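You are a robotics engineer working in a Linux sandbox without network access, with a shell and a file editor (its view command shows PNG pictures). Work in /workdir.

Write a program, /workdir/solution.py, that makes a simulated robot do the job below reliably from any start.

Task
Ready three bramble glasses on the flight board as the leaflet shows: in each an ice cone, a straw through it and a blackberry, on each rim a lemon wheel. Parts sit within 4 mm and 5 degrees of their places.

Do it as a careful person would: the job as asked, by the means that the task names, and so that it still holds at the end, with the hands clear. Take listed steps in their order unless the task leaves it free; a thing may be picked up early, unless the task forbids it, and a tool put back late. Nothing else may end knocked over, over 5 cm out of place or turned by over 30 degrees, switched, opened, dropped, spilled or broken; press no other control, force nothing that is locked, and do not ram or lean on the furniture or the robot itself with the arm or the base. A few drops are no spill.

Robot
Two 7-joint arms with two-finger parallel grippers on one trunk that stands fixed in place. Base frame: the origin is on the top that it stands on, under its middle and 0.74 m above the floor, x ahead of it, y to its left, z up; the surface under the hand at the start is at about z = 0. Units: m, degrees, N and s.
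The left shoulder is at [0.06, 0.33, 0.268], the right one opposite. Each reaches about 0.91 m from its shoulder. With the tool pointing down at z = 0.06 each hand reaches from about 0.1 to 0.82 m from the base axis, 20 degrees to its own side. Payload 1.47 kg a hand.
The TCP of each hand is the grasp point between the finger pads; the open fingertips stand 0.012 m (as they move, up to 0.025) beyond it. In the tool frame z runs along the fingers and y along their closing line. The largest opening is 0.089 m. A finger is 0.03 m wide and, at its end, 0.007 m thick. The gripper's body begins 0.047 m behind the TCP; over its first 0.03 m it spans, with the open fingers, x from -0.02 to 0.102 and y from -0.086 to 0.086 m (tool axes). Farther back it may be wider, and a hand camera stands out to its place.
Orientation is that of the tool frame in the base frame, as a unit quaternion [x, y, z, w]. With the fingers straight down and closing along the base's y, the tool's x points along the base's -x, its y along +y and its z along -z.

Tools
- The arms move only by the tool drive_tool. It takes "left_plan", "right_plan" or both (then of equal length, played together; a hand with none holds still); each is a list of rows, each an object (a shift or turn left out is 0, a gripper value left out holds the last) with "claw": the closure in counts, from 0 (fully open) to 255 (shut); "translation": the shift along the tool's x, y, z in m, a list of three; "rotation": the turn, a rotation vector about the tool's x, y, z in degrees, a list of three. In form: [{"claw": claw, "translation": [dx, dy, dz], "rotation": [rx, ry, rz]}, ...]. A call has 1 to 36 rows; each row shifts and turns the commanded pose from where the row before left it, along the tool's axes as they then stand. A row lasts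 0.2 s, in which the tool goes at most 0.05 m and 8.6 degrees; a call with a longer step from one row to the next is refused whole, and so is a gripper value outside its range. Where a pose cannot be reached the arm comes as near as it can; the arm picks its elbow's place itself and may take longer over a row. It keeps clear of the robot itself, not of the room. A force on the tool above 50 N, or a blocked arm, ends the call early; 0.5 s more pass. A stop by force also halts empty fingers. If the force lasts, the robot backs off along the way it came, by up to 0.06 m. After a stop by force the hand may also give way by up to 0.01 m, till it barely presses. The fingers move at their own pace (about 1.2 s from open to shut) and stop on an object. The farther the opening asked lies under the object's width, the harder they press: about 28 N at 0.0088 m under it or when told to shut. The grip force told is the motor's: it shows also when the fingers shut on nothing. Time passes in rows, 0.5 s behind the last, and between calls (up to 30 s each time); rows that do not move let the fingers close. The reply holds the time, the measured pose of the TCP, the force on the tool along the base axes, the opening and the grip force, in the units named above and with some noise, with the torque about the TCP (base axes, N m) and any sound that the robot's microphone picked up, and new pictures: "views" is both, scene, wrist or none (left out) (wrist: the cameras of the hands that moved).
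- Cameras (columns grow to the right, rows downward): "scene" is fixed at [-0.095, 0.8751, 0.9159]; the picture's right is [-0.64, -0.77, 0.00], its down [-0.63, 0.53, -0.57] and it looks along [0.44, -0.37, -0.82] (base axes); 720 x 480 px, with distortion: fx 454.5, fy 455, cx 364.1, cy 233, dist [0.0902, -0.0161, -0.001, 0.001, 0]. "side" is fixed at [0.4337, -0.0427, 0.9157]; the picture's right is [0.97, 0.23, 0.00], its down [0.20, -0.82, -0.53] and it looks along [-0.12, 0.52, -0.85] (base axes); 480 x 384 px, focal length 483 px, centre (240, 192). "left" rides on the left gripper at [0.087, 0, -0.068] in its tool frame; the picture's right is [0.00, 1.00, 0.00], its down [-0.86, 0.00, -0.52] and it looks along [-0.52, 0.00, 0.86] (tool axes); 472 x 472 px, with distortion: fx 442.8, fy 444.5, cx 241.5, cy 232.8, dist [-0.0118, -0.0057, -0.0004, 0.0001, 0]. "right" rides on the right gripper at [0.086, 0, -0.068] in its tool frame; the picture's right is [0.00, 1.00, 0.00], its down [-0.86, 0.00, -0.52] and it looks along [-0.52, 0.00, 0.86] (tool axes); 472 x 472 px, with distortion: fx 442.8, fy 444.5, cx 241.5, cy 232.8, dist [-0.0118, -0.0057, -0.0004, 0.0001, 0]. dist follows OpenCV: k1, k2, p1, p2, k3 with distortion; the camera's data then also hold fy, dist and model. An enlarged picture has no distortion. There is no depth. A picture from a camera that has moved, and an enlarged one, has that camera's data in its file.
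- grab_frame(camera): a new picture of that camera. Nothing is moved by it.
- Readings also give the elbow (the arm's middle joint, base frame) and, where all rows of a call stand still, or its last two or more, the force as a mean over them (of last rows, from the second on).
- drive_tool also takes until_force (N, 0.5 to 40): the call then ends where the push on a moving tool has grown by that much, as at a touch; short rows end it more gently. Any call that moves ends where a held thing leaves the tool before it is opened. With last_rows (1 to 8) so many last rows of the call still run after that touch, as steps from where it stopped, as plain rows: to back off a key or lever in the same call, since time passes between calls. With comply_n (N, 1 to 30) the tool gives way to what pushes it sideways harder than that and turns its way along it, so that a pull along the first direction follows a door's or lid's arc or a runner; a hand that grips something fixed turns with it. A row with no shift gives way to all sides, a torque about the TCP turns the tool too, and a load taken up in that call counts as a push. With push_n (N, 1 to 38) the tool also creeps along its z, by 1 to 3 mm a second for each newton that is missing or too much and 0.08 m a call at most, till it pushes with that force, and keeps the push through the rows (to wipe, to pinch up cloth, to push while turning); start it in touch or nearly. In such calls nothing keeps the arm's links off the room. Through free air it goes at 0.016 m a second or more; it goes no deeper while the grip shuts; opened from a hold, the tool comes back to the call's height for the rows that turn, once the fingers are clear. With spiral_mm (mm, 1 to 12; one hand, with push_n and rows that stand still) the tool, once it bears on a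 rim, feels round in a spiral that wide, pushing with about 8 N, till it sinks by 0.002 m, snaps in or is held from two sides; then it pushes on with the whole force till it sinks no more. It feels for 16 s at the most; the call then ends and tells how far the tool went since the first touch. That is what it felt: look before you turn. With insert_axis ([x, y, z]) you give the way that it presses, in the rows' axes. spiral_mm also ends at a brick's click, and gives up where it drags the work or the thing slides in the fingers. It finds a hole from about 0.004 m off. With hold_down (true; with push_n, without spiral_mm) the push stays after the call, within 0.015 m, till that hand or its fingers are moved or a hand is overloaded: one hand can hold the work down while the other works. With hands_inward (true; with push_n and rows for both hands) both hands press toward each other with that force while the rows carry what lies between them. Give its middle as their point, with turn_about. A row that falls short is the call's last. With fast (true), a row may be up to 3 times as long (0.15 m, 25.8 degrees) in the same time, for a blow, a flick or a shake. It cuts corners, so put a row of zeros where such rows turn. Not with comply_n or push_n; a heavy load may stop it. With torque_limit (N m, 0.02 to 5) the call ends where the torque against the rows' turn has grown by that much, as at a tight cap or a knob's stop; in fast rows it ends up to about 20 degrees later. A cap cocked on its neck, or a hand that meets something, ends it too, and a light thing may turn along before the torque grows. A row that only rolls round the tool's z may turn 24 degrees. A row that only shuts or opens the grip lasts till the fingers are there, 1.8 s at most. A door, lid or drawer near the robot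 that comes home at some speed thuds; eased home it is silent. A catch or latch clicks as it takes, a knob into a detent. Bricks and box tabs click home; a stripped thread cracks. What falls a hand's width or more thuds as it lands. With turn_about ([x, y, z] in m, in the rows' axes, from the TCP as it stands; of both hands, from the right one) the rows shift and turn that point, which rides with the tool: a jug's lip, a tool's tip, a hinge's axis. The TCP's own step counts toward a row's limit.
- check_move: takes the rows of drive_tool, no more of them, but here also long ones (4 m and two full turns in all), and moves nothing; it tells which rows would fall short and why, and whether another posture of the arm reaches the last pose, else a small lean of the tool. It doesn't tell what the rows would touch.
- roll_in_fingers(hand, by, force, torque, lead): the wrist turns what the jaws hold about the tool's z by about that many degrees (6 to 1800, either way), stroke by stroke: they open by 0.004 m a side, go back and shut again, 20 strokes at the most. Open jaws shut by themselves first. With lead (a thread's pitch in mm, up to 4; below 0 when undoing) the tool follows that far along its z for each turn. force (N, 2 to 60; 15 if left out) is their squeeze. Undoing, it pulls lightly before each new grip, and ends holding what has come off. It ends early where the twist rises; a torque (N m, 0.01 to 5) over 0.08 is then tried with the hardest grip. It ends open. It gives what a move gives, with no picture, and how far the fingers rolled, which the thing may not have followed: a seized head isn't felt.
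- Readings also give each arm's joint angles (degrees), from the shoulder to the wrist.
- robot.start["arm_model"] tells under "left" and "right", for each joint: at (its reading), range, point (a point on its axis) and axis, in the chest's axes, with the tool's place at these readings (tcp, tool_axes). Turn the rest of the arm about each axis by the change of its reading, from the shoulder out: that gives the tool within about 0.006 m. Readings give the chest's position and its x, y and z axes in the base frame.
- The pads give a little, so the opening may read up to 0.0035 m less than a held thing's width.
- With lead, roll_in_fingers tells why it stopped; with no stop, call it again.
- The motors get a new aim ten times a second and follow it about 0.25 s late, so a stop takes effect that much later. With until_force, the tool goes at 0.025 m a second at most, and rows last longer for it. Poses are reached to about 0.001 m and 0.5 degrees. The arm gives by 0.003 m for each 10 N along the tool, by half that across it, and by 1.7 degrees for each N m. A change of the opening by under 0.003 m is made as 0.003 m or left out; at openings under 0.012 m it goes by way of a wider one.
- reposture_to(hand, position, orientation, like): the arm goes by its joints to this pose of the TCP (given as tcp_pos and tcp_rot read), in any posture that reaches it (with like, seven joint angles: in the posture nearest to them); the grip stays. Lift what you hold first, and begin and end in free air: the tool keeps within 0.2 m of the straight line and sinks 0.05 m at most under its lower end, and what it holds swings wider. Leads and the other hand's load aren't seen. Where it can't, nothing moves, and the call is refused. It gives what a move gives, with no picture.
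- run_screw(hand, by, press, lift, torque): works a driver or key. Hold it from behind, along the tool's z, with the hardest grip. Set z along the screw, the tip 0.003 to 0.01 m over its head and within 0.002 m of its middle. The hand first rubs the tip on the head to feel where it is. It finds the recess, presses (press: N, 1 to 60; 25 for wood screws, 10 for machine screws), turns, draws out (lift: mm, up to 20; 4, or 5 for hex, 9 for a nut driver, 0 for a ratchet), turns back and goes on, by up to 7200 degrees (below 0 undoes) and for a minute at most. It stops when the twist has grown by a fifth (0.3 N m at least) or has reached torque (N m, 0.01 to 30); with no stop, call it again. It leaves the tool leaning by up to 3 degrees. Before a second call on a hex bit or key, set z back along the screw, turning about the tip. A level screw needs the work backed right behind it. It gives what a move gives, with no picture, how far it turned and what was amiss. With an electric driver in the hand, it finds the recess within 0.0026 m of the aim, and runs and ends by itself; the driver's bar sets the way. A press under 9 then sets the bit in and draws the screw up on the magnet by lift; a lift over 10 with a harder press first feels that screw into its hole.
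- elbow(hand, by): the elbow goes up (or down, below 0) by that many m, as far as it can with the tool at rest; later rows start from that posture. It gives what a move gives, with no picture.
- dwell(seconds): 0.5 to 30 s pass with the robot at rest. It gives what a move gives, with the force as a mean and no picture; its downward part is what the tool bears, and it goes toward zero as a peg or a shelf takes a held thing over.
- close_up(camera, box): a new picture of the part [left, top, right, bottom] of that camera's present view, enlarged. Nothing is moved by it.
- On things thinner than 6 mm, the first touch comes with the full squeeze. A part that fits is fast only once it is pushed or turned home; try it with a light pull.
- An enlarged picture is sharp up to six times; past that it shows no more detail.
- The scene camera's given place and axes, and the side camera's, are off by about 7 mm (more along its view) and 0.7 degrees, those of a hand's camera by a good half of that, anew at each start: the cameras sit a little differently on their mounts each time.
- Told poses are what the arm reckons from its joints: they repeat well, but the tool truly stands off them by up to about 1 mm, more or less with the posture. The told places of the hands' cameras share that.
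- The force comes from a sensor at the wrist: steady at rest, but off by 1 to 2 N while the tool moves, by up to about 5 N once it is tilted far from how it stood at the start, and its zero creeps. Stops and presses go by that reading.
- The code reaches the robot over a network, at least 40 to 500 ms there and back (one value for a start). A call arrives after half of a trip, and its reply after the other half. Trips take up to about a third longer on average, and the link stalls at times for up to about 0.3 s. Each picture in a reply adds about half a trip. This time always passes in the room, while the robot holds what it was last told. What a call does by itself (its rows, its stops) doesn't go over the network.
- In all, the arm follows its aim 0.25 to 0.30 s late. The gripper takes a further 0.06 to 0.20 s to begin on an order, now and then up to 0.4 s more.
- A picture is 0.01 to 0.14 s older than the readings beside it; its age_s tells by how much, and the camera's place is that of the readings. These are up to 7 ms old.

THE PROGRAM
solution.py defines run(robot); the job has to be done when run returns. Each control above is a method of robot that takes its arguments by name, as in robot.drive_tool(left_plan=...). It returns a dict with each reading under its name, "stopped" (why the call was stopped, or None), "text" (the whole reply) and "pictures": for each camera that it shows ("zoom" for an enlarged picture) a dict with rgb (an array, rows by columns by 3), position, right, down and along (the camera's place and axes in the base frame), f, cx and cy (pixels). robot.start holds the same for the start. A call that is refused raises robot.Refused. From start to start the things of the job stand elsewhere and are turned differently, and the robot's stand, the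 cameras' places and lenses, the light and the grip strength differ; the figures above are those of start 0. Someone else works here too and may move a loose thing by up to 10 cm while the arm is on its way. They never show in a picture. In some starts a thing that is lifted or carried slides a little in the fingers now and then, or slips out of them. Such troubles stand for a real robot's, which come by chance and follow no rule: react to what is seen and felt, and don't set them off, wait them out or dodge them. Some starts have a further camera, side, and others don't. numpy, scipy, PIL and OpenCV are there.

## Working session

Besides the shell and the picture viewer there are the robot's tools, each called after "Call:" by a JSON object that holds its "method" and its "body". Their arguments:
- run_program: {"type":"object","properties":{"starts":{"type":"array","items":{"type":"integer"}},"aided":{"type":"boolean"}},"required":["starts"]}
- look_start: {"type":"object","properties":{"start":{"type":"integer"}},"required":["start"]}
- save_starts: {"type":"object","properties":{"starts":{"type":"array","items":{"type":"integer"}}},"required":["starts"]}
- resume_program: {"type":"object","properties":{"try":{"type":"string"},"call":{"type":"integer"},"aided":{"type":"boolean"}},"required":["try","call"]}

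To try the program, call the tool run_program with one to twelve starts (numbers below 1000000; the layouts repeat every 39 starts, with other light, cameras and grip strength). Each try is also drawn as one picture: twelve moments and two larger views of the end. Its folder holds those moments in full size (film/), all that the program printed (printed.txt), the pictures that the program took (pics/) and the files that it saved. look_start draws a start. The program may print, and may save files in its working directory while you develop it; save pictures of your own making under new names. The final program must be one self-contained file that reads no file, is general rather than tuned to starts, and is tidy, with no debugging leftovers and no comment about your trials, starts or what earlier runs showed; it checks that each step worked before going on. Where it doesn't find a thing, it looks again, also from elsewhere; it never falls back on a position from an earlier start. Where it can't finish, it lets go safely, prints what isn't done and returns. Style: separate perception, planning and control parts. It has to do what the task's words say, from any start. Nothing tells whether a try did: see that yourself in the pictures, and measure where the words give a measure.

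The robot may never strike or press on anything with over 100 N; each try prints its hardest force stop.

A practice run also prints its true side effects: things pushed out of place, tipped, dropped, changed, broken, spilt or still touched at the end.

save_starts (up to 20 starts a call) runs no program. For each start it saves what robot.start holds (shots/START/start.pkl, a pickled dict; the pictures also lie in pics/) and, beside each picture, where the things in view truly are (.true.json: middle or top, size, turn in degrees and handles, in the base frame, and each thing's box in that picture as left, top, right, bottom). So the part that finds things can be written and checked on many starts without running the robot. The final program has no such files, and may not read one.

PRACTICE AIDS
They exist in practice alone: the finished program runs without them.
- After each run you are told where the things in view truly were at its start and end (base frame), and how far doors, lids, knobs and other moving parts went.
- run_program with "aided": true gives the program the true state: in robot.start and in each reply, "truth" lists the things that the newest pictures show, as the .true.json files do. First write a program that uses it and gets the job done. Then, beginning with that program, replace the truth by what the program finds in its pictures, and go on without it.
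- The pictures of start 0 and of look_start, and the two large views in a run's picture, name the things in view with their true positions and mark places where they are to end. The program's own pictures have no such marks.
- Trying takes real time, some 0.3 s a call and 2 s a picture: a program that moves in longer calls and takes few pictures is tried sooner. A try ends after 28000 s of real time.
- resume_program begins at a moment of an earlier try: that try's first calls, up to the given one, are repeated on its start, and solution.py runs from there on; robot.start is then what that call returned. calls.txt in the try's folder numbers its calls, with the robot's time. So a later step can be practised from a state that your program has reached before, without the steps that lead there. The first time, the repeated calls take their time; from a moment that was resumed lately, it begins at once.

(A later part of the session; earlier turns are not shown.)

```bash
cd /workdir && sed -n '/== straw 0/,/DROPPED/p' runs/040_start9/log.txt | sed -E 's/ +/ /g' | cut -c1-130 | head -32; sed -n '/== straw -1/,/MISFIT/p' runs/040_start13/log.txt | sed -E 's/ +/ /g' | cut -c1-130; sed -n '/== straw -1/,/== lemon/p' runs/040_start14/log.txt | sed -E 's/ +/ /g' | cut -c1-130
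```

```text
 467 == straw 0 t=642
 476 v111 take standing straw q 0.46 sh 1.00 moved [-0.9 -0.6 0. ] tilt 1.3 ERR [ 0. -0.4 -1.4] tilt 0
 480 v112 take standing straw q 0.43 sh 1.00 moved [-0.4 -0.2 0. ] tilt 1.3 ERR [-0.4 -0.6 -1.4] tilt 0
 484 feel False [0.3 0.1 0.6] [-0.7 0.5 -0.1] lean -31
 487 closed 5.5 mm 5.1 N lean -31
 488 v113 take gripped straw q 0.53 sh 0.44 moved [ 0.2 -1.2 -0. ] tilt 1.1 ERR [-1.2 -0.8 -1.4] tilt 1
 490 v114 sight_load held straw q 0.63 sh 0.38 moved [ 0.2 -1.3 -0. ] tilt 1.3 ERR [-0.6 -2.6 -1.5] tilt 1
 495 v115 sight_load held straw q 0.63 sh 0.37 moved [2.2 1.7 0. ] tilt 2.9 ERR [ 4. 0.6 -1.8] tilt 2
 495 v115 put standing ice cone q 0.24 sh 0.31 UNCONFIRMED moved [0.5 0.3 0. ] tilt 0.0 ERR [-0.4 -0.6 0.3] tilt 0
 499 v116 sight_load held straw q 0.54 sh 0.40 moved [ 0.8 0.6 -1.6] tilt 1.3 ERR [ 4.7 1. -3.6] tilt 4
 499 v116 put standing ice cone q 0.47 sh 0.44 moved [ 0.9 -0.2 0. ] tilt 0.0 ERR [ 0. -1. 0.3] tilt 0
 503 feel True [ 0.1 -0.1 101.6] [-0.8 0.5 0.4] lean -26
 505 v117 sight_load held straw q 0.59 sh 0.38 moved [-0.3 -0. 0. ] tilt 0.6 ERR [ 3.9 0.6 -3.4] tilt 6
 505 v117 put standing ice cone q 0.59 sh 0.75 moved [-1. -0.6 0. ] tilt 0.0 ERR [-1. -1.6 0.3] tilt 0
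 509 v118 sight_load held straw q 0.50 sh 0.56 moved [ 1. 0.5 -0.2] tilt 1.2 ERR [ 4.9 1.8 -3.6] tilt 5
 509 v118 put standing ice cone q 0.45 sh 0.48 moved [0.7 0.4 0. ] tilt 0.0 ERR [-0.3 -1.2 0.3] tilt 0
 513 feel False [-2. -2.2 0.3] [-1.1 0.6 0. ] lean -25
 520 v120 inspect freely glass q 0.65 sh 0.75 moved [-0.1 -0.1 -0.1] tilt 0.0 ERR [-0.8 -1.2 -0.1] tilt 0
 520 v120 inspect freely straw q 0.63 sh 0.56 moved [-6.8 1. -1.9] tilt 5.3 ERR [ 5. 7.9 -0.9] tilt 11
 520 MISFIT straw [-6.8 1. -1.8] 5 
 527 v121 take standing straw q 0.60 sh 0.56 moved [ 0.5 -0.2 0. ] tilt 5.3 ERR [ 5.4 7.7 -0.8] tilt 11
 531 v122 take standing straw q 0.58 sh 0.56 moved [ 0.1 -0.1 0. ] tilt 5.3 ERR [ 5.6 7.6 -0.8] tilt 11
 535 feel False [-0.3 0.8 0.3] [-0.7 0.2 0.2] lean 6
 536 closed 5.1 mm 13.6 N lean 5
 537 v123 take gripped straw q 0.44 sh 0.23 moved [-0.5 -0.8 0. ] tilt 5.2 ERR [ 6.1 -4.3 -0.7] tilt 11
 539 v124 sight_load held straw q 0.34 sh 0.52 UNCONFIRMED moved [-1.2 -0.6 0.1] tilt 6.1 ERR [ 5.6 -4.7 0.3] tilt 10
 542 v125 sight_load held straw q 0.26 sh 0.70 UNCONFIRMED moved [ 1.5 -1.3 0.1] tilt 2.0 ERR [ 8.5 -5.9 0.7] tilt 5
 542 v125 put standing ice cone q 0.36 sh 1.00 moved [6.4 0.4 0. ] tilt 0.0 ERR [ 0.1 -0.8 0.3] tilt 0
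 546 v126 sight_load held straw q 0.27 sh 0.69 UNCONFIRMED moved [ 1.7 -1.6 0.1] tilt 2.1 ERR [ 8.3 -6.4 0.4] tilt 5
 546 v126 put standing ice cone q 0.54 sh 0.80 moved [-0.4 -0.1 0. ] tilt 0.0 ERR [-0.3 -0.9 0.3] tilt 0
 551 feel True [-1.1 -0.6 3.4] [-0.9 0.1 0.3] lean 0
 558 v128 inspect freely glass q 0.69 sh 0.75 moved [0.1 0.1 0.1] tilt 0.0 ERR [-0.7 -1.1 0.1] tilt 0
 455 == straw -1 t=593
 463 v110 take standing straw q 0.54 sh 1.00 moved [-0.3 -1.1 0. ] tilt 0.0 ERR [-0.5 -0.9 0. ] tilt 0
 467 v111 take standing straw q 0.50 sh 1.00 moved [-0.1 -0.1 0. ] tilt 0.0 ERR [-0.6 -1. 0. ] tilt 0
 471 feel False [ 0.5 0. -0.5] [0. 0.1 0. ] lean -30
 474 closed 5.9 mm 4.7 N lean -30
 475 v112 take gripped straw q 0.50 sh 0.55 moved [ 0.2 -0.1 0. ] tilt 0.3 ERR [-0.4 -1.1 0. ] tilt 0
 477 v113 sight_load held straw q 0.65 sh 0.56 moved [ 0. 0.2 -0.5] tilt 0.3 ERR [-0.1 -0.4 0. ] tilt 0
 483 v114 sight_load held straw q 0.54 sh 0.64 moved [ 2.6 -1.5 -0. ] tilt 2.6 ERR [ 2.7 -1. -0.9] tilt 1
 483 v114 put standing ice cone q 0.42 sh 0.55 moved [-0.6 -0.1 0. ] tilt 0.0 ERR [-0.6 -1.1 -0.4] tilt 0
 487 v115 sight_load held straw q 0.51 sh 0.65 moved [ 1.5 0.6 -0. ] tilt 1.6 ERR [ 4.1 -0.8 -0.8] tilt 2
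 487 v115 put standing ice cone q 0.42 sh 0.58 moved [-0.4 0.2 0. ] tilt 0.0 ERR [-1. -1. -0.4] tilt 0
 491 feel True [ -0.3 -0.4 104.6] [ 0.2 0.1 -0.1] lean -26
 493 v116 sight_load held straw q 0.43 sh 0.66 moved [-1. -0.2 0.1] tilt 1.2 ERR [ 2.9 -1.7 -0.9] tilt 4
 493 v116 put standing ice cone q 0.44 sh 0.93 moved [ 0.5 -0.2 0. ] tilt 0.0 ERR [-0.5 -1.2 -0.4] tilt 0
 497 v117 sight_load held straw q 0.48 sh 0.66 moved [ 2. 0.1 -0.1] tilt 1.7 ERR [ 5.4 -0.6 -1.2] tilt 3
 497 v117 put standing ice cone q 0.41 sh 0.59 moved [-0.6 0.2 0. ] tilt 0.0 ERR [-1.1 -1. -0.4] tilt 0
 502 feel False [-3. -0.8 2.3] [0.1 0.5 2.7] lean -25
 509 v119 inspect freely glass q 0.67 sh 0.94 moved [-0. -0.2 -0.1] tilt 0.0 ERR [-0.2 -1.1 -0.1] tilt 0
 509 v119 inspect freely straw q 0.64 sh 0.56 moved [-7.6 5.8 -2.5] tilt 7.4 ERR [ 8.3 4.8 -0.5] tilt 11
 509 MISFIT straw [-7.6 5.8 -2.4] 7 
 467 == straw -1 t=669
 474 v112 take standing straw q 0.40 sh 1.00 UNCONFIRMED moved [ 0.2 -0.2 0. ] tilt 1.9 ERR [ 3. 4.1 -1.7] tilt 0
 478 v113 take standing straw q 0.37 sh 1.00 UNCONFIRMED moved [ 0.5 -0.1 0. ] tilt 1.9 ERR [ 3.3 4.2 -1.7] tilt 0
 478 SETBACK in take Missing a straw was not found
 480 SETBACK in travel Setback the arm finds no way there
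 480 SETBACK in travel Setback the arm finds no way there
 516 SETBACK in travel Setback the arm finds no way there
 516 SETBACK in travel Setback the arm finds no way there
 516 SETBACK in travel Setback the arm finds no way there
 516 SETBACK in travel Setback the arm finds no way there
 516 stock straw []
 516 TRUE straw ['[255 135 106] 0', '[263 25 106] 0', '[ 412 -362 88] 0']
 516 == lemon wheel 1 t=742
```

```bash
cd /workdir && ls parts dev && wc -l parts/* && cat parts/00_head.py parts/10_geometry.py parts/20_view.py
```

```text
dev:
base.py
build.py
cam.py
carve.py
data.py
debug.py
ed.py
exp1.py
exp2.py
exp3.py
exp4.py
exp4h.py
exp5.py
exp6.py
exp7.py
exp8.py
feas.py
fit2.py
fitself.py
job_aided.py
kin.py
kin0.py
l.sh
lay.py
m_a.jpg
m_b.jpg
meas.py
mont.py
mounts.pkl
o1.txt
o2.txt
ov.py
p1.txt
p2.txt
plantest.py
room.py
s.sh
selfdata.pkl
sol.py
summ.py
t.py
tberry.py
tcal.py
tcalx.py
tchain.py
tcone.py
terr.py
tfit.py
theld.py
tlead.py
tmid.py
trel.py
true_matches.pkl
true_mounts.pkl
tsearch.py
tshow.py
tstock.py
tsurvey.py
ttrue.py
tvar.py
v.jpg
v.png

parts:
00_head.py
10_geometry.py
20_view.py
22_search.py
23_fit.py
24_find.py
26_scene.py
30_planning.py
35_handling.py
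40_control.py
50_job.py
   61 parts/00_head.py
  119 parts/10_geometry.py
  127 parts/20_view.py
  130 parts/22_search.py
  247 parts/23_fit.py
  108 parts/24_find.py
   78 parts/26_scene.py
  340 parts/30_planning.py
  130 parts/35_handling.py
  237 parts/40_control.py
  424 parts/50_job.py
 2001 total
"""Readies three bramble glasses on the flight board, in the order that the leaflet shows.

Parts of this file: measures, geometry, perception, planning, control, and the job itself.
Lengths are in m, angles in rad unless a name says otherwise; places are in the base frame.
"""
import copy
from contextlib import suppress
from dataclasses import dataclass, field, replace

import cv2
import numpy as np
from scipy import ndimage
from scipy.optimize import least_squares
from scipy.spatial import ConvexHull
from scipy.spatial.transform import Rotation

# ======================================================================================
# Measures of the parts, and their places according to the leaflet
# ======================================================================================

BOARD_LENGTH, BOARD_WIDTH, BOARD_TOP = 0.33, 0.11, 0.018
SEAT_PITCH, SEAT_RADIUS, SEAT_FLOOR = 0.11, 0.0372, 0.011
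GLASS_HEIGHT, RIM_RADIUS, LIP_RADIUS = 0.096, 0.0396, 0.0012
CONE_HEIGHT, CONE_FOOT_RADIUS, CONE_TOP_RADIUS = 0.1, 0.028, 0.0108
FUNNEL_RADIUS, FUNNEL_DEPTH, CONE_BORE = 0.0062, 0.005, 0.004
STRAW_LENGTH, STRAW_RADIUS, STRAW_BORE = 0.16, 0.003, 0.0024
WHEEL_RADIUS, WHEEL_THICKNESS, SLOT_END = 0.021, 0.007, 0.002
BERRY_AXES = np.array([0.011, 0.0095, 0.009])

RIM_HEIGHT = SEAT_FLOOR + GLASS_HEIGHT      # of a seated glass
WEDGE_RATIO = 4.4       # a berry between cone and glass sinks this many times as far as the cone moves away
CONE_LEAD = 0.002       # a cone is first set this far toward the berry's side
TOLERANCE, ANGLE_TOLERANCE = 0.004, np.radians(5)


@dataclass(frozen=True, eq=False)
class Kind:
    """A kind of part. Its own z is up when it stands; the origin is its middle."""
    name: str
    stock_height: float     # of its middle, where it is laid out
    pitch: float            # between neighbours in their holder
    final_height: float     # of its middle, when it is in place
    offset: float           # of its place from the glass's axis
    bearing: float          # of its place, from the board's long axis
    posts: tuple            # upright cylinders that cover it: x, radius, top
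    balls: tuple            # balls that cover it: x, z, radius


BOARD = Kind("flight board", 0.009, 0.0, 0.009, 0.0, 0.0, (), ())
GLASS = Kind("glass", 0.048, 0.14, 0.059, 0.0, 0.0, ((0, 0.041, 0.048),), ((0, -0.026, 0.043), (0, 0.026, 0.046)))
CONE = Kind("ice cone", 0.054, 0.09, 0.076, 0.0, 0.0,
            ((0, 0.0125, 0.05), (0, 0.0155, 0.04), (0, 0.021, 0.022), (0, 0.029, -0.01)),
            ((0, -0.037, 0.031), (0, 0, 0.024), (0, 0.035, 0.017)))
STRAW = Kind("straw", 0.088, 0.045, 0.106, 0.0, 0.0, ((0, 0.004, 0.08),),
             tuple((0, z, 0.005) for z in np.arange(-0.077, 0.08, 0.014)))
WHEEL = Kind("lemon wheel", 0.032, 0.045, 0.105, RIM_RADIUS, np.radians(34.4),
             tuple((x, 0.005, top) for x, top in ((-0.017, 0.015), (-0.008, 0.021), (0, 0.021), (0.008, 0.021),
                                                  (0.017, 0.015))), ((0, 0, 0.021),))
BERRY = Kind("blackberry", 0.013, 0.046, 0.085, 0.027, np.radians(241.5), ((0, 0.011, 0.009),), ((0, 0, 0.011),))
KINDS = (GLASS, CONE, STRAW, WHEEL, BERRY)      # in the leaflet's order

# ======================================================================================
# Geometry
# ======================================================================================

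UP = np.array([0.0, 0.0, 1.0])


def plane_rotation(angle, i, j):
    angle = np.asarray(angle, float)
    m = np.zeros(angle.shape + (3, 3))
    m[..., 3 - i - j, 3 - i - j] = 1
    m[..., i, i] = m[..., j, j] = np.cos(angle)
    m[..., j, i] = np.sin(angle)
    m[..., i, j] = -np.sin(angle)
    return m


def rot_x(angle):
    return plane_rotation(angle, 1, 2)


def rot_y(angle):
    return plane_rotation(angle, 2, 0)


def rot_z(angle):
    return plane_rotation(angle, 0, 1)


def rotvec_of(matrix):
    return Rotation.from_matrix(matrix).as_rotvec()


def matrix_of(rotvec):
    return Rotation.from_rotvec(rotvec).as_matrix()


def wrap(angle, period=2 * np.pi):
    return (angle + period / 2) % period - period / 2


def unit(v):
    return v / np.linalg.norm(v, axis=-1, keepdims=True)


def heading(angle):
    """The level unit vector(s) at this bearing."""
    return np.stack([np.cos(angle), np.sin(angle), np.zeros_like(angle, float)], -1)


def bearing(v):
    return np.arctan2(v[..., 1], v[..., 0])


def at_height(point, z):
    return np.array([point[0], point[1], z])


def level_distance(a, b):
    return float(np.hypot(a[0] - b[0], a[1] - b[1]))


def tool_axes(camera_bearing, lean=0.0):
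    """Fingers down, the camera toward `camera_bearing`, the wrist leaning that way by `lean`."""
    return rot_z(camera_bearing) @ rot_y(lean) @ np.diag([1.0, -1.0, -1.0])


@dataclass(eq=False)
class Pose:
    pos: np.ndarray
    rot: np.ndarray

    def __matmul__(self, other):
        return Pose(self.pos + self.rot @ other.pos, self.rot @ other.rot)

    def inverse(self):
        return Pose(-self.pos @ self.rot, self.rot.T)

    def apply(self, points):
        return self.pos + np.asarray(points) @ self.rot.T

    def shifted(self, by):
        return Pose(self.pos + by, self.rot)

    @property
    def yaw(self):
        return float(bearing(self.rot[:, 0]))

    @property
    def tilt(self):
        return float(np.arccos(np.clip(self.rot[2, 2], -1, 1)))


def standing(pos, yaw=0.0):
    return Pose(np.asarray(pos, float), rot_z(yaw))


@dataclass(eq=False)
class Part:
    kind: Kind
    pose: Pose

    @property
    def pos(self):
        return self.pose.pos

    def balls(self):
        shape = np.array(self.kind.balls)
        return np.c_[self.pose.apply(shape[:, [0, 0, 1]] * [1, 0, 1]), shape[:, 2]]

    def posts(self):
        if self.pose.tilt > 0.2:
            balls = self.balls()
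            return np.c_[balls[:, :2], balls[:, 3], balls[:, 2] + balls[:, 3]]
        shape = np.array(self.kind.posts)
        tops = self.pose.apply(shape[:, [0, 0, 2]] * [1, 0, 1])
        return np.c_[tops[:, :2], shape[:, 1], tops[:, 2]]


# ======================================================================================
# Perception: pictures
# ======================================================================================

def ramp(value, low, high):
    """0 at `low`, 1 at `high`, and level beyond both."""
    return np.clip((value - low) / (high - low), 0, 1)


COLOURS = {
    "wood": lambda red, warm: ramp(np.hypot(red, warm * np.where(warm > 0, 0.5, 1)), 0.15, 0.08),
    "brown": lambda red, warm: ramp(np.hypot(red + 0.02, warm + 0.18), 0.15, 0.07),
    "pale": lambda red, warm: ramp(np.hypot(red + 0.24, warm + 0.33), 0.25, 0.12),
    "yellow": lambda red, warm: ramp(warm - red, 0.15, 0.6),
    "purple": lambda red, warm: ramp(red - warm, 0.35, 1.1),
}


MIXES = {"grey": (1 / 3, 1 / 3, 1 / 3), "magenta": (1, -2, 1), "gold": (0.35, 0.65, -1)}


class Camera:
    """What has been learnt about a hand camera: how it sits on its mount, and how it renders the table's wood."""

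    def __init__(self):
        self.mount = np.zeros(6)            # shift and rotation vector, in tool axes
        self.wood = np.array([0.26, 0.34])  # log(red / green), log(green / blue)


class View:
    """A hand camera's picture, freed of distortion."""

    def __init__(self, camera, picture, tool, opening):
        self.camera, self.tool, self.opening = camera, tool, opening
        self.channels, self.occluders = {}, []
        self.told = Pose(tool.apply(CAMERA_IN_TOOL), np.array([picture[k] for k in ("right", "down", "along")]).T)
        self.lens = np.array([[picture["f"], 0, picture["cx"]], [0, picture.get("fy", picture["f"]), picture["cy"]],
                              [0, 0, 1.0]])
        rgb = np.ascontiguousarray(picture["rgb"][..., :3], np.uint8)
        self.size = rgb.shape[1::-1]
        warp = cv2.initUndistortRectifyMap(self.lens, np.array(picture.get("dist", np.zeros(5)), float), None,
                                           self.lens, self.size, cv2.CV_32FC1)
        self.rgb = cv2.remap(rgb, *warp, cv2.INTER_CUBIC, borderMode=cv2.BORDER_REPLICATE)
        self.seen = cv2.remap(np.ones(rgb.shape[:2], np.uint8), *warp, cv2.INTER_NEAREST)
        half, tip = opening / 2, fingertip_reach(opening)
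        finger = np.array([[x * wide, half + y, tip - back] for x in (-1, 1) for wide, y, back in (
            (0.016, -0.0002, -0.0007), (0.016, 0.009, -0.0007), (0.017, 0.016, 0.012), (0.022, 0.045, 0.06),
            (0.022, -0.0002, 0.06))])
        for side in (1, -1):
            hull = cv2.convexHull(self.project(tool.apply(finger * [1, side, 1])).astype(np.float32))
            cv2.fillConvexPoly(self.seen, np.round(hull).astype(np.int32), 0)

    def among(self, parts):
        """The same view, knowing that these parts may stand in the way."""
        other = copy.copy(self)
        other.occluders = parts
        return other

    def hides(self, points):
        """For each point, whether its line of sight passes through one of the occluders."""
        hidden = np.zeros(len(points), bool)
        for part in self.occluders:
            faces, frame = FACES[part.kind], part.pose.inverse()
            near, far = (frame.apply(p) @ faces[:, :3].T + faces[:, 3] - 0.0012 for p in (points, self.eye().pos))
            crossing = near / (near - far + 1e-12)
            hidden |= np.where(far < near, crossing, 0).max(1) < np.where(far > near, crossing, 1).min(1)
        return hidden

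    def eye(self, mount=None):
        """The camera's true pose."""
        mount = self.camera.mount if mount is None else mount
        return Pose(self.told.pos + self.tool.rot @ mount[:3], matrix_of(self.tool.rot @ mount[3:]) @ self.told.rot)

    def project(self, points, mount=None):
        rays = self.eye(mount).inverse().apply(points) @ self.lens.T
        return rays[..., :2] / np.maximum(rays[..., 2:], 1e-3)

    def depth(self, points):
        return self.eye().inverse().apply(points)[..., 2]

    def pixel_size(self, points):
        """The length that one pixel covers at the points."""
        return np.maximum(self.depth(points), 0.02) / self.lens[0, 0]

    def shows(self, points):
        return np.isfinite(sample(self.masked(np.zeros(self.seen.shape, np.float32)), self.project(points)))

    def glares(self, points):
        """Whether the picture is overexposed at half of the points or more."""
        return np.mean(sample(self.channel("light"), self.project(points)) > np.log(258)) >= 0.5

    def masked(self, image):
        return np.where(self.seen > 0, image, np.nan).astype(np.float32)

    def logs(self, blur):
        return np.log(cv2.GaussianBlur(self.rgb.astype(np.float32), (0, 0), blur) + 8)

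    def tints(self):
        """How much redder and how much less blue than the table's wood each pixel is."""
        logs = self.logs(0.9)
        return logs[..., 0] - logs[..., 1] - self.camera.wood[0], logs[..., 1] - logs[..., 2] - self.camera.wood[1]

    def channel(self, name):
        """One of the COLOURS, one of the MIXES over the brightness nearby, or the log of the brightness.

        It is NaN where the fingers hide the scene."""
        if name not in self.channels:
            if name in MIXES:
                rgb = cv2.GaussianBlur(self.rgb.astype(np.float32), (0, 0), 0.6)
                image = rgb @ MIXES[name] / (cv2.GaussianBlur(rgb.mean(2), (0, 0), 8) + 12)
            elif name in COLOURS:
                red, warm = self.tints()
                if name == "wood":      # overexposed wood has lost red
                    red = np.where(self.rgb[..., 0] > 250, np.maximum(red, 0), red)
                image = COLOURS[name](red, warm)
            else:
                image = self.logs(0.6).mean(2)
            self.channels[name] = self.masked(image)
        return self.channels[name]


def sample(image, pixels):
    """The image's values at the pixels (..., 2); NaN outside it."""
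    rows = np.asarray(pixels, np.float32).reshape(-1, np.atleast_2d(pixels).shape[-2], 2)
    return cv2.remap(image, rows, None, cv2.INTER_LINEAR, borderValue=np.nan).reshape(np.shape(pixels)[:-1])
```

```bash
cd /workdir && cat parts/22_search.py parts/23_fit.py
```

```text
# ======================================================================================
# Perception: searching the table
# ======================================================================================

class Grid:
    """Square cells over a stretch of the table; rows run along x, columns along y."""

    def __init__(self, low, high, cell=0.0015):
        self.low, self.cell = np.array(low[:2], float), cell
        self.shape = tuple(np.ceil((np.array(high[:2]) - self.low) / cell).astype(int))

    def places(self, index):
        return self.low + self.cell * np.asarray(index)

    def warp(self, view, image, z):
        """The picture as it falls on the level plane at height z."""
        eye = view.eye()
        plane = np.array([[0, self.cell, 0], [self.cell, 0, 0], at_height(self.low, z) - eye.pos]).T
        return cv2.warpPerspective(image, view.lens @ eye.rot.T @ plane, self.shape[::-1], borderValue=np.nan,
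                                   flags=cv2.INTER_LINEAR | cv2.WARP_INVERSE_MAP)

    def offsets(self, reach):
        steps = np.arange(-int(reach / self.cell) - 1, int(reach / self.cell) + 2) * self.cell
        return np.meshgrid(steps, steps, indexing="ij")

    def ring(self, inner, outer):
        radius = np.hypot(*self.offsets(outer))
        return (ramp(radius - inner, -self.cell / 2, self.cell / 2) if inner else 1) * ramp(
            radius - outer, self.cell / 2, -self.cell / 2)

    def mean(self, plan, kernel, least=0.7):
        """The plan's mean under the kernel, where at least that share of it was seen."""
        kernel, seen = (kernel / kernel.sum()).astype(np.float32), np.isfinite(plan)
        total, share = (cv2.filter2D(p.astype(np.float32), -1, kernel, borderType=cv2.BORDER_CONSTANT)
                        for p in (np.where(seen, plan, 0), seen))
        return np.where(share > least, total / np.maximum(share, least), np.nan)

    def ring_mean(self, plan, inner, outer, least=0.7):
        return self.mean(plan, self.ring(inner, outer), least)

    def widest(self, plan, radius):
        """The greatest value within the radius; NaN stays."""
        grown = cv2.dilate(np.nan_to_num(plan, nan=-9.0).astype(np.float32), (self.ring(0, radius) > 0.5).astype(np.uint8))
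        return np.where(np.isfinite(plan), grown, np.nan)


def glass_score(grid, view, z):
    """A thin dark ring at the height of the rim."""
    light = grid.warp(view, view.channel("light"), z + GLASS_HEIGHT / 2)
    lines = ramp(-grid.widest(-grid.widest(light, 0.004), 0.004) - light, 0.04, 0.25)
    rim, inside, outside = (grid.ring_mean(lines, RIM_RADIUS + a, RIM_RADIUS + b)
                            for a, b in ((-0.001, 0.001), (-0.006, -0.0035), (0.0035, 0.006)))
    return 1.4 * (rim - (inside + outside) / 2)


def cone_score(grid, view, z):
    """A grey hole in a pale ring, above a pale body."""
    light, pale = (grid.warp(view, view.channel(name), z + CONE_HEIGHT / 2) for name in ("light", "pale"))
    ring, square = (grid.ring_mean(plan, 0.0072, 0.0095) for plan in (light - 5, (light - 5) ** 2))
    contrast = ring - 1.5 * np.sqrt(np.abs(square - ring ** 2)) - grid.ring_mean(light - 5, 0, 0.0045)
    body = grid.ring_mean(grid.warp(view, view.channel("pale"), z - 0.02), 0, 0.018, 0.4)
    return (ramp(contrast, 0.02, 0.14) * ramp(contrast, 1.3, 0.9) * ramp(grid.ring_mean(pale, 0, 0.0095), 0.6, 0.95)
            * ramp(body, 0.2, 0.6))


def straw_score(grid, view, z):
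    """Something thin and purple at every height."""
    thin = []
    for height in z + np.linspace(-0.04, 0.075, 6):
        purple = grid.warp(view, view.channel("purple"), height)
        thin.append(grid.widest(purple - grid.widest(-grid.widest(-purple, 0.008), 0.008), 0.003))
    return 1.3 * np.mean(np.sort(thin, 0)[:4], 0)


def wheel_score(grid, view, z):
    """Yellow at the top of the rind and at the middle, and not much of it all round."""
    top, middle = (grid.warp(view, view.channel("yellow"), z + rise) for rise in (WHEEL_RADIUS - 0.002, 0))
    return (np.sqrt(np.abs(grid.ring_mean(top, 0, 0.004) * grid.ring_mean(middle, 0, 0.004)))
            * ramp(grid.ring_mean(top, 0, 0.018), 0.05, 0.3) * ramp(grid.ring_mean(middle, 0.027, 0.033), 0.45, 0.25))


def berry_score(grid, view, z):
    """A black spot of its size, with light all round."""
    light = grid.warp(view, view.channel("light"), z)
    darkest = -grid.widest(-grid.ring_mean(light, 0, 0.003), 0.001)
    around = grid.ring(0.0145, 0.0155) > 0.3
    around = -cv2.dilate(np.nan_to_num(-darkest, nan=-9.0).astype(np.float32), around.astype(np.uint8))
    contrast = around - grid.ring_mean(light, 0.004, 0.008, 0.95)
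    return ramp(contrast, 0.1, 0.9) * ramp(grid.ring_mean(grid.warp(view, view.channel("purple"), z), 0, 0.008), 0.4, 0.2)


SCORES = {GLASS: glass_score, CONE: cone_score, STRAW: straw_score, WHEEL: wheel_score, BERRY: berry_score}
APART = {GLASS: 0.06, CONE: 0.04, STRAW: 0.02, WHEEL: 0.025, BERRY: 0.017}     # two parts of a kind are, at least


def fused(plans):
    """The mean over the views that show each cell; one view alone counts for less."""
    seen = np.isfinite(plans).sum(0)
    return np.nansum(plans, 0) / (seen + 0.5)


def search(kind, views, grid, z, slack):
    """Likely places of standing parts with their middles at height z: (score, place), the best first."""
    score = fused([grid.widest(SCORES[kind](grid, view, z), slack) for view in views])
    score = cv2.GaussianBlur(score, (0, 0), max(slack / grid.cell / 2, 0.7))
    found = []
    while len(found) < 10 and score.max() > 0.1:
        index = np.unravel_index(score.argmax(), score.shape)
        found.append((float(score[index]), at_height(grid.places(index), z)))
        cv2.circle(score, (int(index[1]), int(index[0])), int(APART[kind] / grid.cell), 0, -1)
    return found


def search_board(views, grid):
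    """The board's likeliest pose, and its score: a brown oblong with bare wood round it."""
    brown, wood = (fused([grid.warp(view, view.channel(name), BOARD_TOP) for view in views]) for name in ("brown", "wood"))
    x, y = grid.offsets(0.2)
    best = (-np.inf, None)
    for yaw in np.radians(np.arange(0.0, 180, 3)):
        out = np.maximum(np.abs(x * np.cos(yaw) + y * np.sin(yaw)) - BOARD_LENGTH / 2,
                         np.abs(y * np.cos(yaw) - x * np.sin(yaw)) - BOARD_WIDTH / 2)
        inside, border = out < 0, (out > 0.003) & (out < 0.02)
        kernel = (inside / inside.sum() - border / border.sum()).astype(np.float32)
        score = cv2.filter2D((brown - wood / 2).astype(np.float32), -1, kernel)
        index = np.unravel_index(score.argmax(), score.shape)
        if score[index] > best[0]:
            best = (float(score[index]), standing(at_height(grid.places(index), BOARD_TOP / 2), yaw))
    return best


# ======================================================================================
# Perception: fitting outlines
# ======================================================================================

def circle(radius, z, count=48):
    return heading(np.arange(count) * 2 * np.pi / count) * radius + z * UP


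BOARD_SOLID = np.array([[x * BOARD_LENGTH, y * BOARD_WIDTH, z * BOARD_TOP]
                        for x in (-0.5, 0.5) for y in (-0.5, 0.5) for z in (-0.5, 0.5)])
CONE_SOLID = np.vstack([circle(CONE_FOOT_RADIUS, -CONE_HEIGHT / 2), circle(CONE_TOP_RADIUS, CONE_HEIGHT / 2)])
STRAW_SOLID = np.vstack([circle(STRAW_RADIUS, z * STRAW_LENGTH, 12) for z in (-0.5, 0.5)])
WHEEL_SOLID = np.vstack([circle(WHEEL_RADIUS, y * WHEEL_THICKNESS)[:, [0, 2, 1]] for y in (-0.5, 0.5)])
BERRY_SOLID = np.vstack([circle(np.cos(a), np.sin(a), 32) for a in np.linspace(-1.5, 1.5, 17)]) * BERRY_AXES
GLASS_SOLID = np.vstack([circle(SEAT_RADIUS, -GLASS_HEIGHT / 2), circle(RIM_RADIUS + LIP_RADIUS, GLASS_HEIGHT / 2)])
SOLIDS = {GLASS: GLASS_SOLID, CONE: CONE_SOLID, STRAW: STRAW_SOLID, WHEEL: WHEEL_SOLID, BERRY: BERRY_SOLID}
FACES = {kind: np.unique(ConvexHull(solid).equations.round(6), axis=0) for kind, solid in SOLIDS.items()}


@dataclass
class Trace:
    """Points of an outline in the part's frame, with their outward normals in one picture."""
    view: View
    points: np.ndarray
    normals: np.ndarray
    cues: tuple             # (channel, sign, offset): `sign` times the channel falls outward at that offset
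    weight: float = 1.0

    def responses(self, pose, shifts, side=1.1):
        """How well the picture shows the outline (0 to 1) at its pixels plus `shifts` (points, k, 2); NaN if hidden."""
        points, normals, total = pose.apply(self.points), self.normals[:, None], 0
        pixels, size = self.view.project(points)[:, None] + shifts, self.view.pixel_size(points)[:, None, None]
        for channel, sign, offset in self.cues:
            inner, outer = (sample(self.view.channel(channel), pixels + normals * (offset / size + s)) for s in (-side, side))
            fall = np.abs(inner - outer) if sign == 0 else np.maximum(sign * (inner - outer), 0)
            total = total + fall / (fall + (0.1 if channel in MIXES else 0.25))
        return np.where(self.view.hides(points)[:, None], np.nan, total / len(self.cues))

    @property
    def weights(self):
        return np.full(len(self.points), 20 * self.weight / len(self.points))


def ring_trace(view, pose, points, cues, weight=1.0):
    pixels = view.project(pose.apply(points))
    along = np.roll(pixels, -1, 0) - np.roll(pixels, 1, 0)
    normals = unit(along[:, ::-1] * [1, -1] + 1e-9)
    return Trace(view, points, normals * np.sign(np.sum(normals * (pixels - pixels.mean(0)))), cues, weight)


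def silhouette_trace(view, pose, solid, cues, weight=1.0, count=80):
    """The outline of a convex solid; half of the points go by its length, half by its bending."""
    pixels = view.project(pose.apply(solid))
    first = cv2.convexHull(pixels.astype(np.float32), returnPoints=False)[:, 0]
    second = np.roll(first, -1)
    along = pixels[second] - pixels[first]
    length, bend = np.linalg.norm(along, axis=1), np.abs(wrap(bearing(along) - np.roll(bearing(along), 1)))
    ends = np.r_[0, np.cumsum(length / length.sum() + (bend + np.roll(bend, -1)) / (2 * bend.sum()))]
    place = np.interp((np.arange(count) + 0.5) * 2 / count, ends, np.arange(len(ends)))
    edge, share = place.astype(int), (0.1 + 0.8 * (place % 1))[:, None]
    normals = unit(along[edge, ::-1] * [1, -1] + 1e-9)
    return Trace(view, solid[first[edge]] * (1 - share) + solid[second[edge]] * share, normals, cues, weight)


def glass_traces(view, pose):
    lip = (("grey", 1, -LIP_RADIUS), ("grey", -1, LIP_RADIUS))
    return [ring_trace(view, pose, circle(RIM_RADIUS, GLASS_HEIGHT / 2 - LIP_RADIUS / 2, 96), lip)]


def cone_traces(view, pose):
    """The dark bore, as far as the funnel's lip leaves it in sight; in glare the lip and the top's edge do not show."""
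    top, eye = CONE_HEIGHT / 2, pose.inverse().apply(view.eye().pos)
    mouth = circle(CONE_BORE, top) + at_height(eye, 0) * FUNNEL_DEPTH / max(eye[2] - top + FUNNEL_DEPTH, 0.02)
    mouth[:, :2] *= np.minimum(1, FUNNEL_RADIUS / np.linalg.norm(mouth[:, :2], axis=1, keepdims=True))
    traces = [ring_trace(view, pose, mouth, (("grey", -1, 0),)),
              silhouette_trace(view, pose, CONE_SOLID, (("grey", 0, 0),), 0.4)]
    if not view.glares(pose.apply(circle(CONE_TOP_RADIUS - 0.002, top))):
        traces += [ring_trace(view, pose, circle(FUNNEL_RADIUS, top), (("grey", -1, 0),), 0.6),
                   ring_trace(view, pose, circle(CONE_TOP_RADIUS, top), (("grey", 0, 0),), 0.8)]
    return traces


def straw_traces(view, pose):
    return [silhouette_trace(view, pose, STRAW_SOLID, (("magenta", 1, 0), ("purple", 1, 0), ("grey", -1, 0))),
            ring_trace(view, pose, circle(STRAW_BORE, STRAW_LENGTH / 2, 24), (("grey", -1, 0),), 0.5)]


def wheel_traces(view, pose):
    return [silhouette_trace(view, pose, WHEEL_SOLID, (("gold", 1, 0), ("grey", 0, 0)))]


def berry_traces(view, pose):
    return [silhouette_trace(view, pose, BERRY_SOLID, (("grey", -1, 0),))]


def board_traces(view, pose):
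    seats = [ring_trace(view, pose, circle(SEAT_RADIUS, BOARD_TOP / 2) + [k * SEAT_PITCH, 0, 0], (("grey", -1, 0),), 0.5)
             for k in (-1, 0, 1)]
    return seats + [silhouette_trace(view, pose, BOARD_SOLID, (("grey", -1, 0), ("wood", -1, 0)), count=160)]


TRACES = {BOARD: board_traces, GLASS: glass_traces, CONE: cone_traces, STRAW: straw_traces, WHEEL: wheel_traces,
          BERRY: berry_traces}
LEAST_QUALITY = {BOARD: 0.2, GLASS: 0.28, CONE: 0.26, STRAW: 0.42, WHEEL: 0.36, BERRY: 0.35}
LEAST_SHOWN = {BOARD: 0.08, GLASS: 0.15, CONE: 0.2, STRAW: 0.2, WHEEL: 0.2, BERRY: 0.2}


def slide(direction, spread):
    """A freedom of a fit: a shift, with the spread to expect."""
    return np.r_[np.asarray(direction) * spread, 0, 0, 0]


def swivel(axis, spread):
    """A freedom of a fit: a turn about an axis through the fit's pivot, with the spread to expect."""
    return np.r_[0, 0, 0, np.asarray(axis) * spread]


def on_table(spread, turn=0.0):
    return [slide((1, 0, 0), spread), slide((0, 1, 0), spread)] + [swivel(UP, turn)] * (turn > 0)


@dataclass
class Fit:
    pose: Pose
    quality: float      # how well the pictures show the outline there, 0 to 1
    shown: float        # the share of the outline that the best picture has in view
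    matches: list       # (trace, pixels found, weights)

    def confirms(self, kind):
        return self.shown > LEAST_SHOWN[kind] and self.quality > LEAST_QUALITY[kind]

    def refutes(self, kind):
        """Whether the place is in view and clearly does not show the part."""
        return self.shown > LEAST_SHOWN[kind] and self.quality < 0.65 * LEAST_QUALITY[kind]


def fit_outline(traces_of, views, start, freedoms, searched=3, pivot=None):
    """Moves a pose along its freedoms till its outline lies on the edges in the pictures.

    The first `searched` freedoms are tried out over 2.5 spreads; then each point is drawn to its nearest edge."""
    freedoms, pivot = np.array(freedoms), start.pos if pivot is None else pivot
    count, searched = len(freedoms), min(searched, len(freedoms))
    views = [view for view in views if view.depth(start.pos) > 0.04]
    if not views:
        return Fit(start, 0.0, 0.0, [])

    def pose_at(x):
        twist = x @ freedoms
        turn = matrix_of(twist[3:])
        return Pose(pivot + twist[:3] + turn @ (start.pos - pivot), turn @ start.rot)

    def linearised(x):
        """The traces at x, and how their pixels move with each freedom (points, freedoms, 2)."""
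        traces = [trace for view in views for trace in traces_of(view, pose_at(x))]
        poses = [pose_at(x + 0.01 * e) for e in np.vstack([np.zeros(count), np.eye(count)])]
        pixels = [np.stack([t.view.project(pose.apply(t.points)) for pose in poses], 1) for t in traces]
        return traces, [100 * (p[:, 1:] - p[:, :1]) for p in pixels]

    x, span = np.zeros(count), np.full(searched, 2.5)
    for _ in range(3):
        traces, motions = linearised(x)
        travel = 2 * span * np.percentile(np.linalg.norm(np.concatenate(motions)[:, :searched], axis=2), 90, axis=0)
        pace = max(1.5, (np.prod(travel + 3) / 3000) ** (1 / searched))
        axes = [np.linspace(-s, s, 2 * int(t / pace / 2) + 3) for s, t in zip(span, travel)]
        trials = np.stack(np.meshgrid(*axes), -1).reshape(-1, searched)
        score = sum(t.weights @ np.nan_to_num(t.responses(pose_at(x), trials @ m[:, :searched], 0.6 + pace / 2), nan=0.15)
                    for t, m in zip(traces, motions)) / sum(t.weights.sum() for t in traces)
        x[:searched] += trials[np.argmax(score - 0.003 * ((x[:searched] + trials) ** 2).sum(1))]
        span = np.minimum(span, [2.5 * (axis[1] - axis[0]) for axis in axes])
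        if pace == 1.5:
            break

    steps = np.arange(-7, 7.1, 0.5)
    for windows in ((3.0, 2.5, 2.0), (2.0, 1.6, 1.6), (1.6, 1.3, 1.3, 1.3)):
        traces, motions = linearised(x)
        normals, weights = (np.concatenate([getattr(t, name) for t in traces]) for name in ("normals", "weights"))
        pixels = np.concatenate([t.view.project(pose_at(x).apply(t.points)) for t in traces])
        slopes = np.einsum("nfp,np->nf", np.concatenate(motions), normals)
        raw = np.concatenate([t.responses(pose_at(x), t.normals[:, None] * steps[:, None]) for t in traces])
        response, change = np.nan_to_num(raw), np.zeros(count)
        for window in windows:
            pull = response ** 6 * np.exp(-0.5 * ((steps - (slopes @ change)[:, None]) / window) ** 2)
            found = (pull @ steps) / (pull.sum(1) + 1e-12)
            trust = weights * pull.max(1) ** (1 / 3) / (1 + ((found - slopes @ change) / window * 2) ** 2) / 0.3 ** 2
            change = np.linalg.solve(slopes.T * trust @ slopes + np.eye(count), slopes.T @ (trust * found) - x)
        x = x + change
    off = np.abs(steps - (slopes @ change)[:, None])
    visible = np.isfinite(raw[:, len(steps) // 2])
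    sharpness = (response * (off <= 1)).max(1) - np.average(response, 1, (off >= 3.5) + 1e-9)
    quality = float(sharpness @ (weights * visible) / max(weights @ visible, 1e-6))
    cuts = np.cumsum([len(t.points) for t in traces])[:-1]
    shown = max(part.mean() for part in np.array_split(visible, len(views)))
    return Fit(pose_at(x), quality, float(shown),
               list(zip(traces, np.split(pixels + normals * found[:, None], cuts), np.split(trust * visible, cuts))))


def fit_standing(part, views, spread):
    """Fits a part that stands where it is believed to, give or take about 2.5 times `spread`."""
    turn = {BOARD: 3 * spread, WHEEL: 0.1, BERRY: 0.2}.get(part.kind, 0)
    return fit_outline(TRACES[part.kind], views, part.pose, on_table(spread, turn))


def fit_freely(part, views, spread):
    """Fits a part that may also stand higher or lower, or lean; this takes views from two sides."""
    kind, leans = part.kind, [swivel(axis, 0.04) for axis in np.eye(3)[:2]]
    if kind is STRAW:
        freedoms = on_table(spread) + leans + [slide(UP, 0.002)]
        return fit_outline(straw_traces, views, part.pose, freedoms, 4, part.pose.apply(0.05 * UP))
    turns = {WHEEL: leans + [swivel(UP, 0.1)], BERRY: [swivel(UP, 0.3)]}.get(kind, [])
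    rise = slide(UP, 2 * spread if kind is BERRY else spread)
    return fit_outline(TRACES[kind], views, part.pose, on_table(spread) + [rise] + turns)


def fit_resting(part, views, spread):
    """Fits a loose part; it is taken to stand as believed unless the views clearly say otherwise."""
    plain = fit_standing(part, views, spread)
    free = fit_freely(Part(part.kind, plain.pose), views, 0.003)
    return free if free.quality > plain.quality + 0.06 else plain


def grip_axes(tool):
    """The level direction in the plane of the pads, and the closing line."""
    return unit(np.cross(tool.rot[:, 1], UP)), tool.rot[:, 1]


def fit_gripped(part, view):
    """Fits a part that the fingers have closed on, while it still rests where it stood."""
    along, across = grip_axes(view.tool)
    if part.kind is STRAW:
        freedoms = [swivel(across, 0.02), swivel(along, 0.006), slide(across, 0.0005)]
        return fit_outline(straw_traces, [view], part.pose, freedoms, pivot=part.pose.apply(-STRAW_LENGTH / 2 * UP))
    return fit_outline(TRACES[part.kind], [view], part.pose, [slide(along, 0.001), slide(across, 0.001)])


def fit_held(part, view):
    """Fits a carried part: it may have slid, but not upward, and a straw may have swung between the pads."""
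    along, across = grip_axes(view.tool)
    level = [slide(along, 0.0006), slide(across, 0.0007)]
    if part.kind is STRAW:
        level = [swivel(across, 0.025), swivel(along, 0.006), slide(across, 0.0005)]
    for freedoms in ([slide(UP, 0.003)] + level, level):
        fit = fit_outline(TRACES[part.kind], [view], part.pose, freedoms, pivot=view.tool.apply(0.015 * UP))
        if fit.pose.pos[2] < part.pos[2] + 0.0012:
            break
    return fit
```

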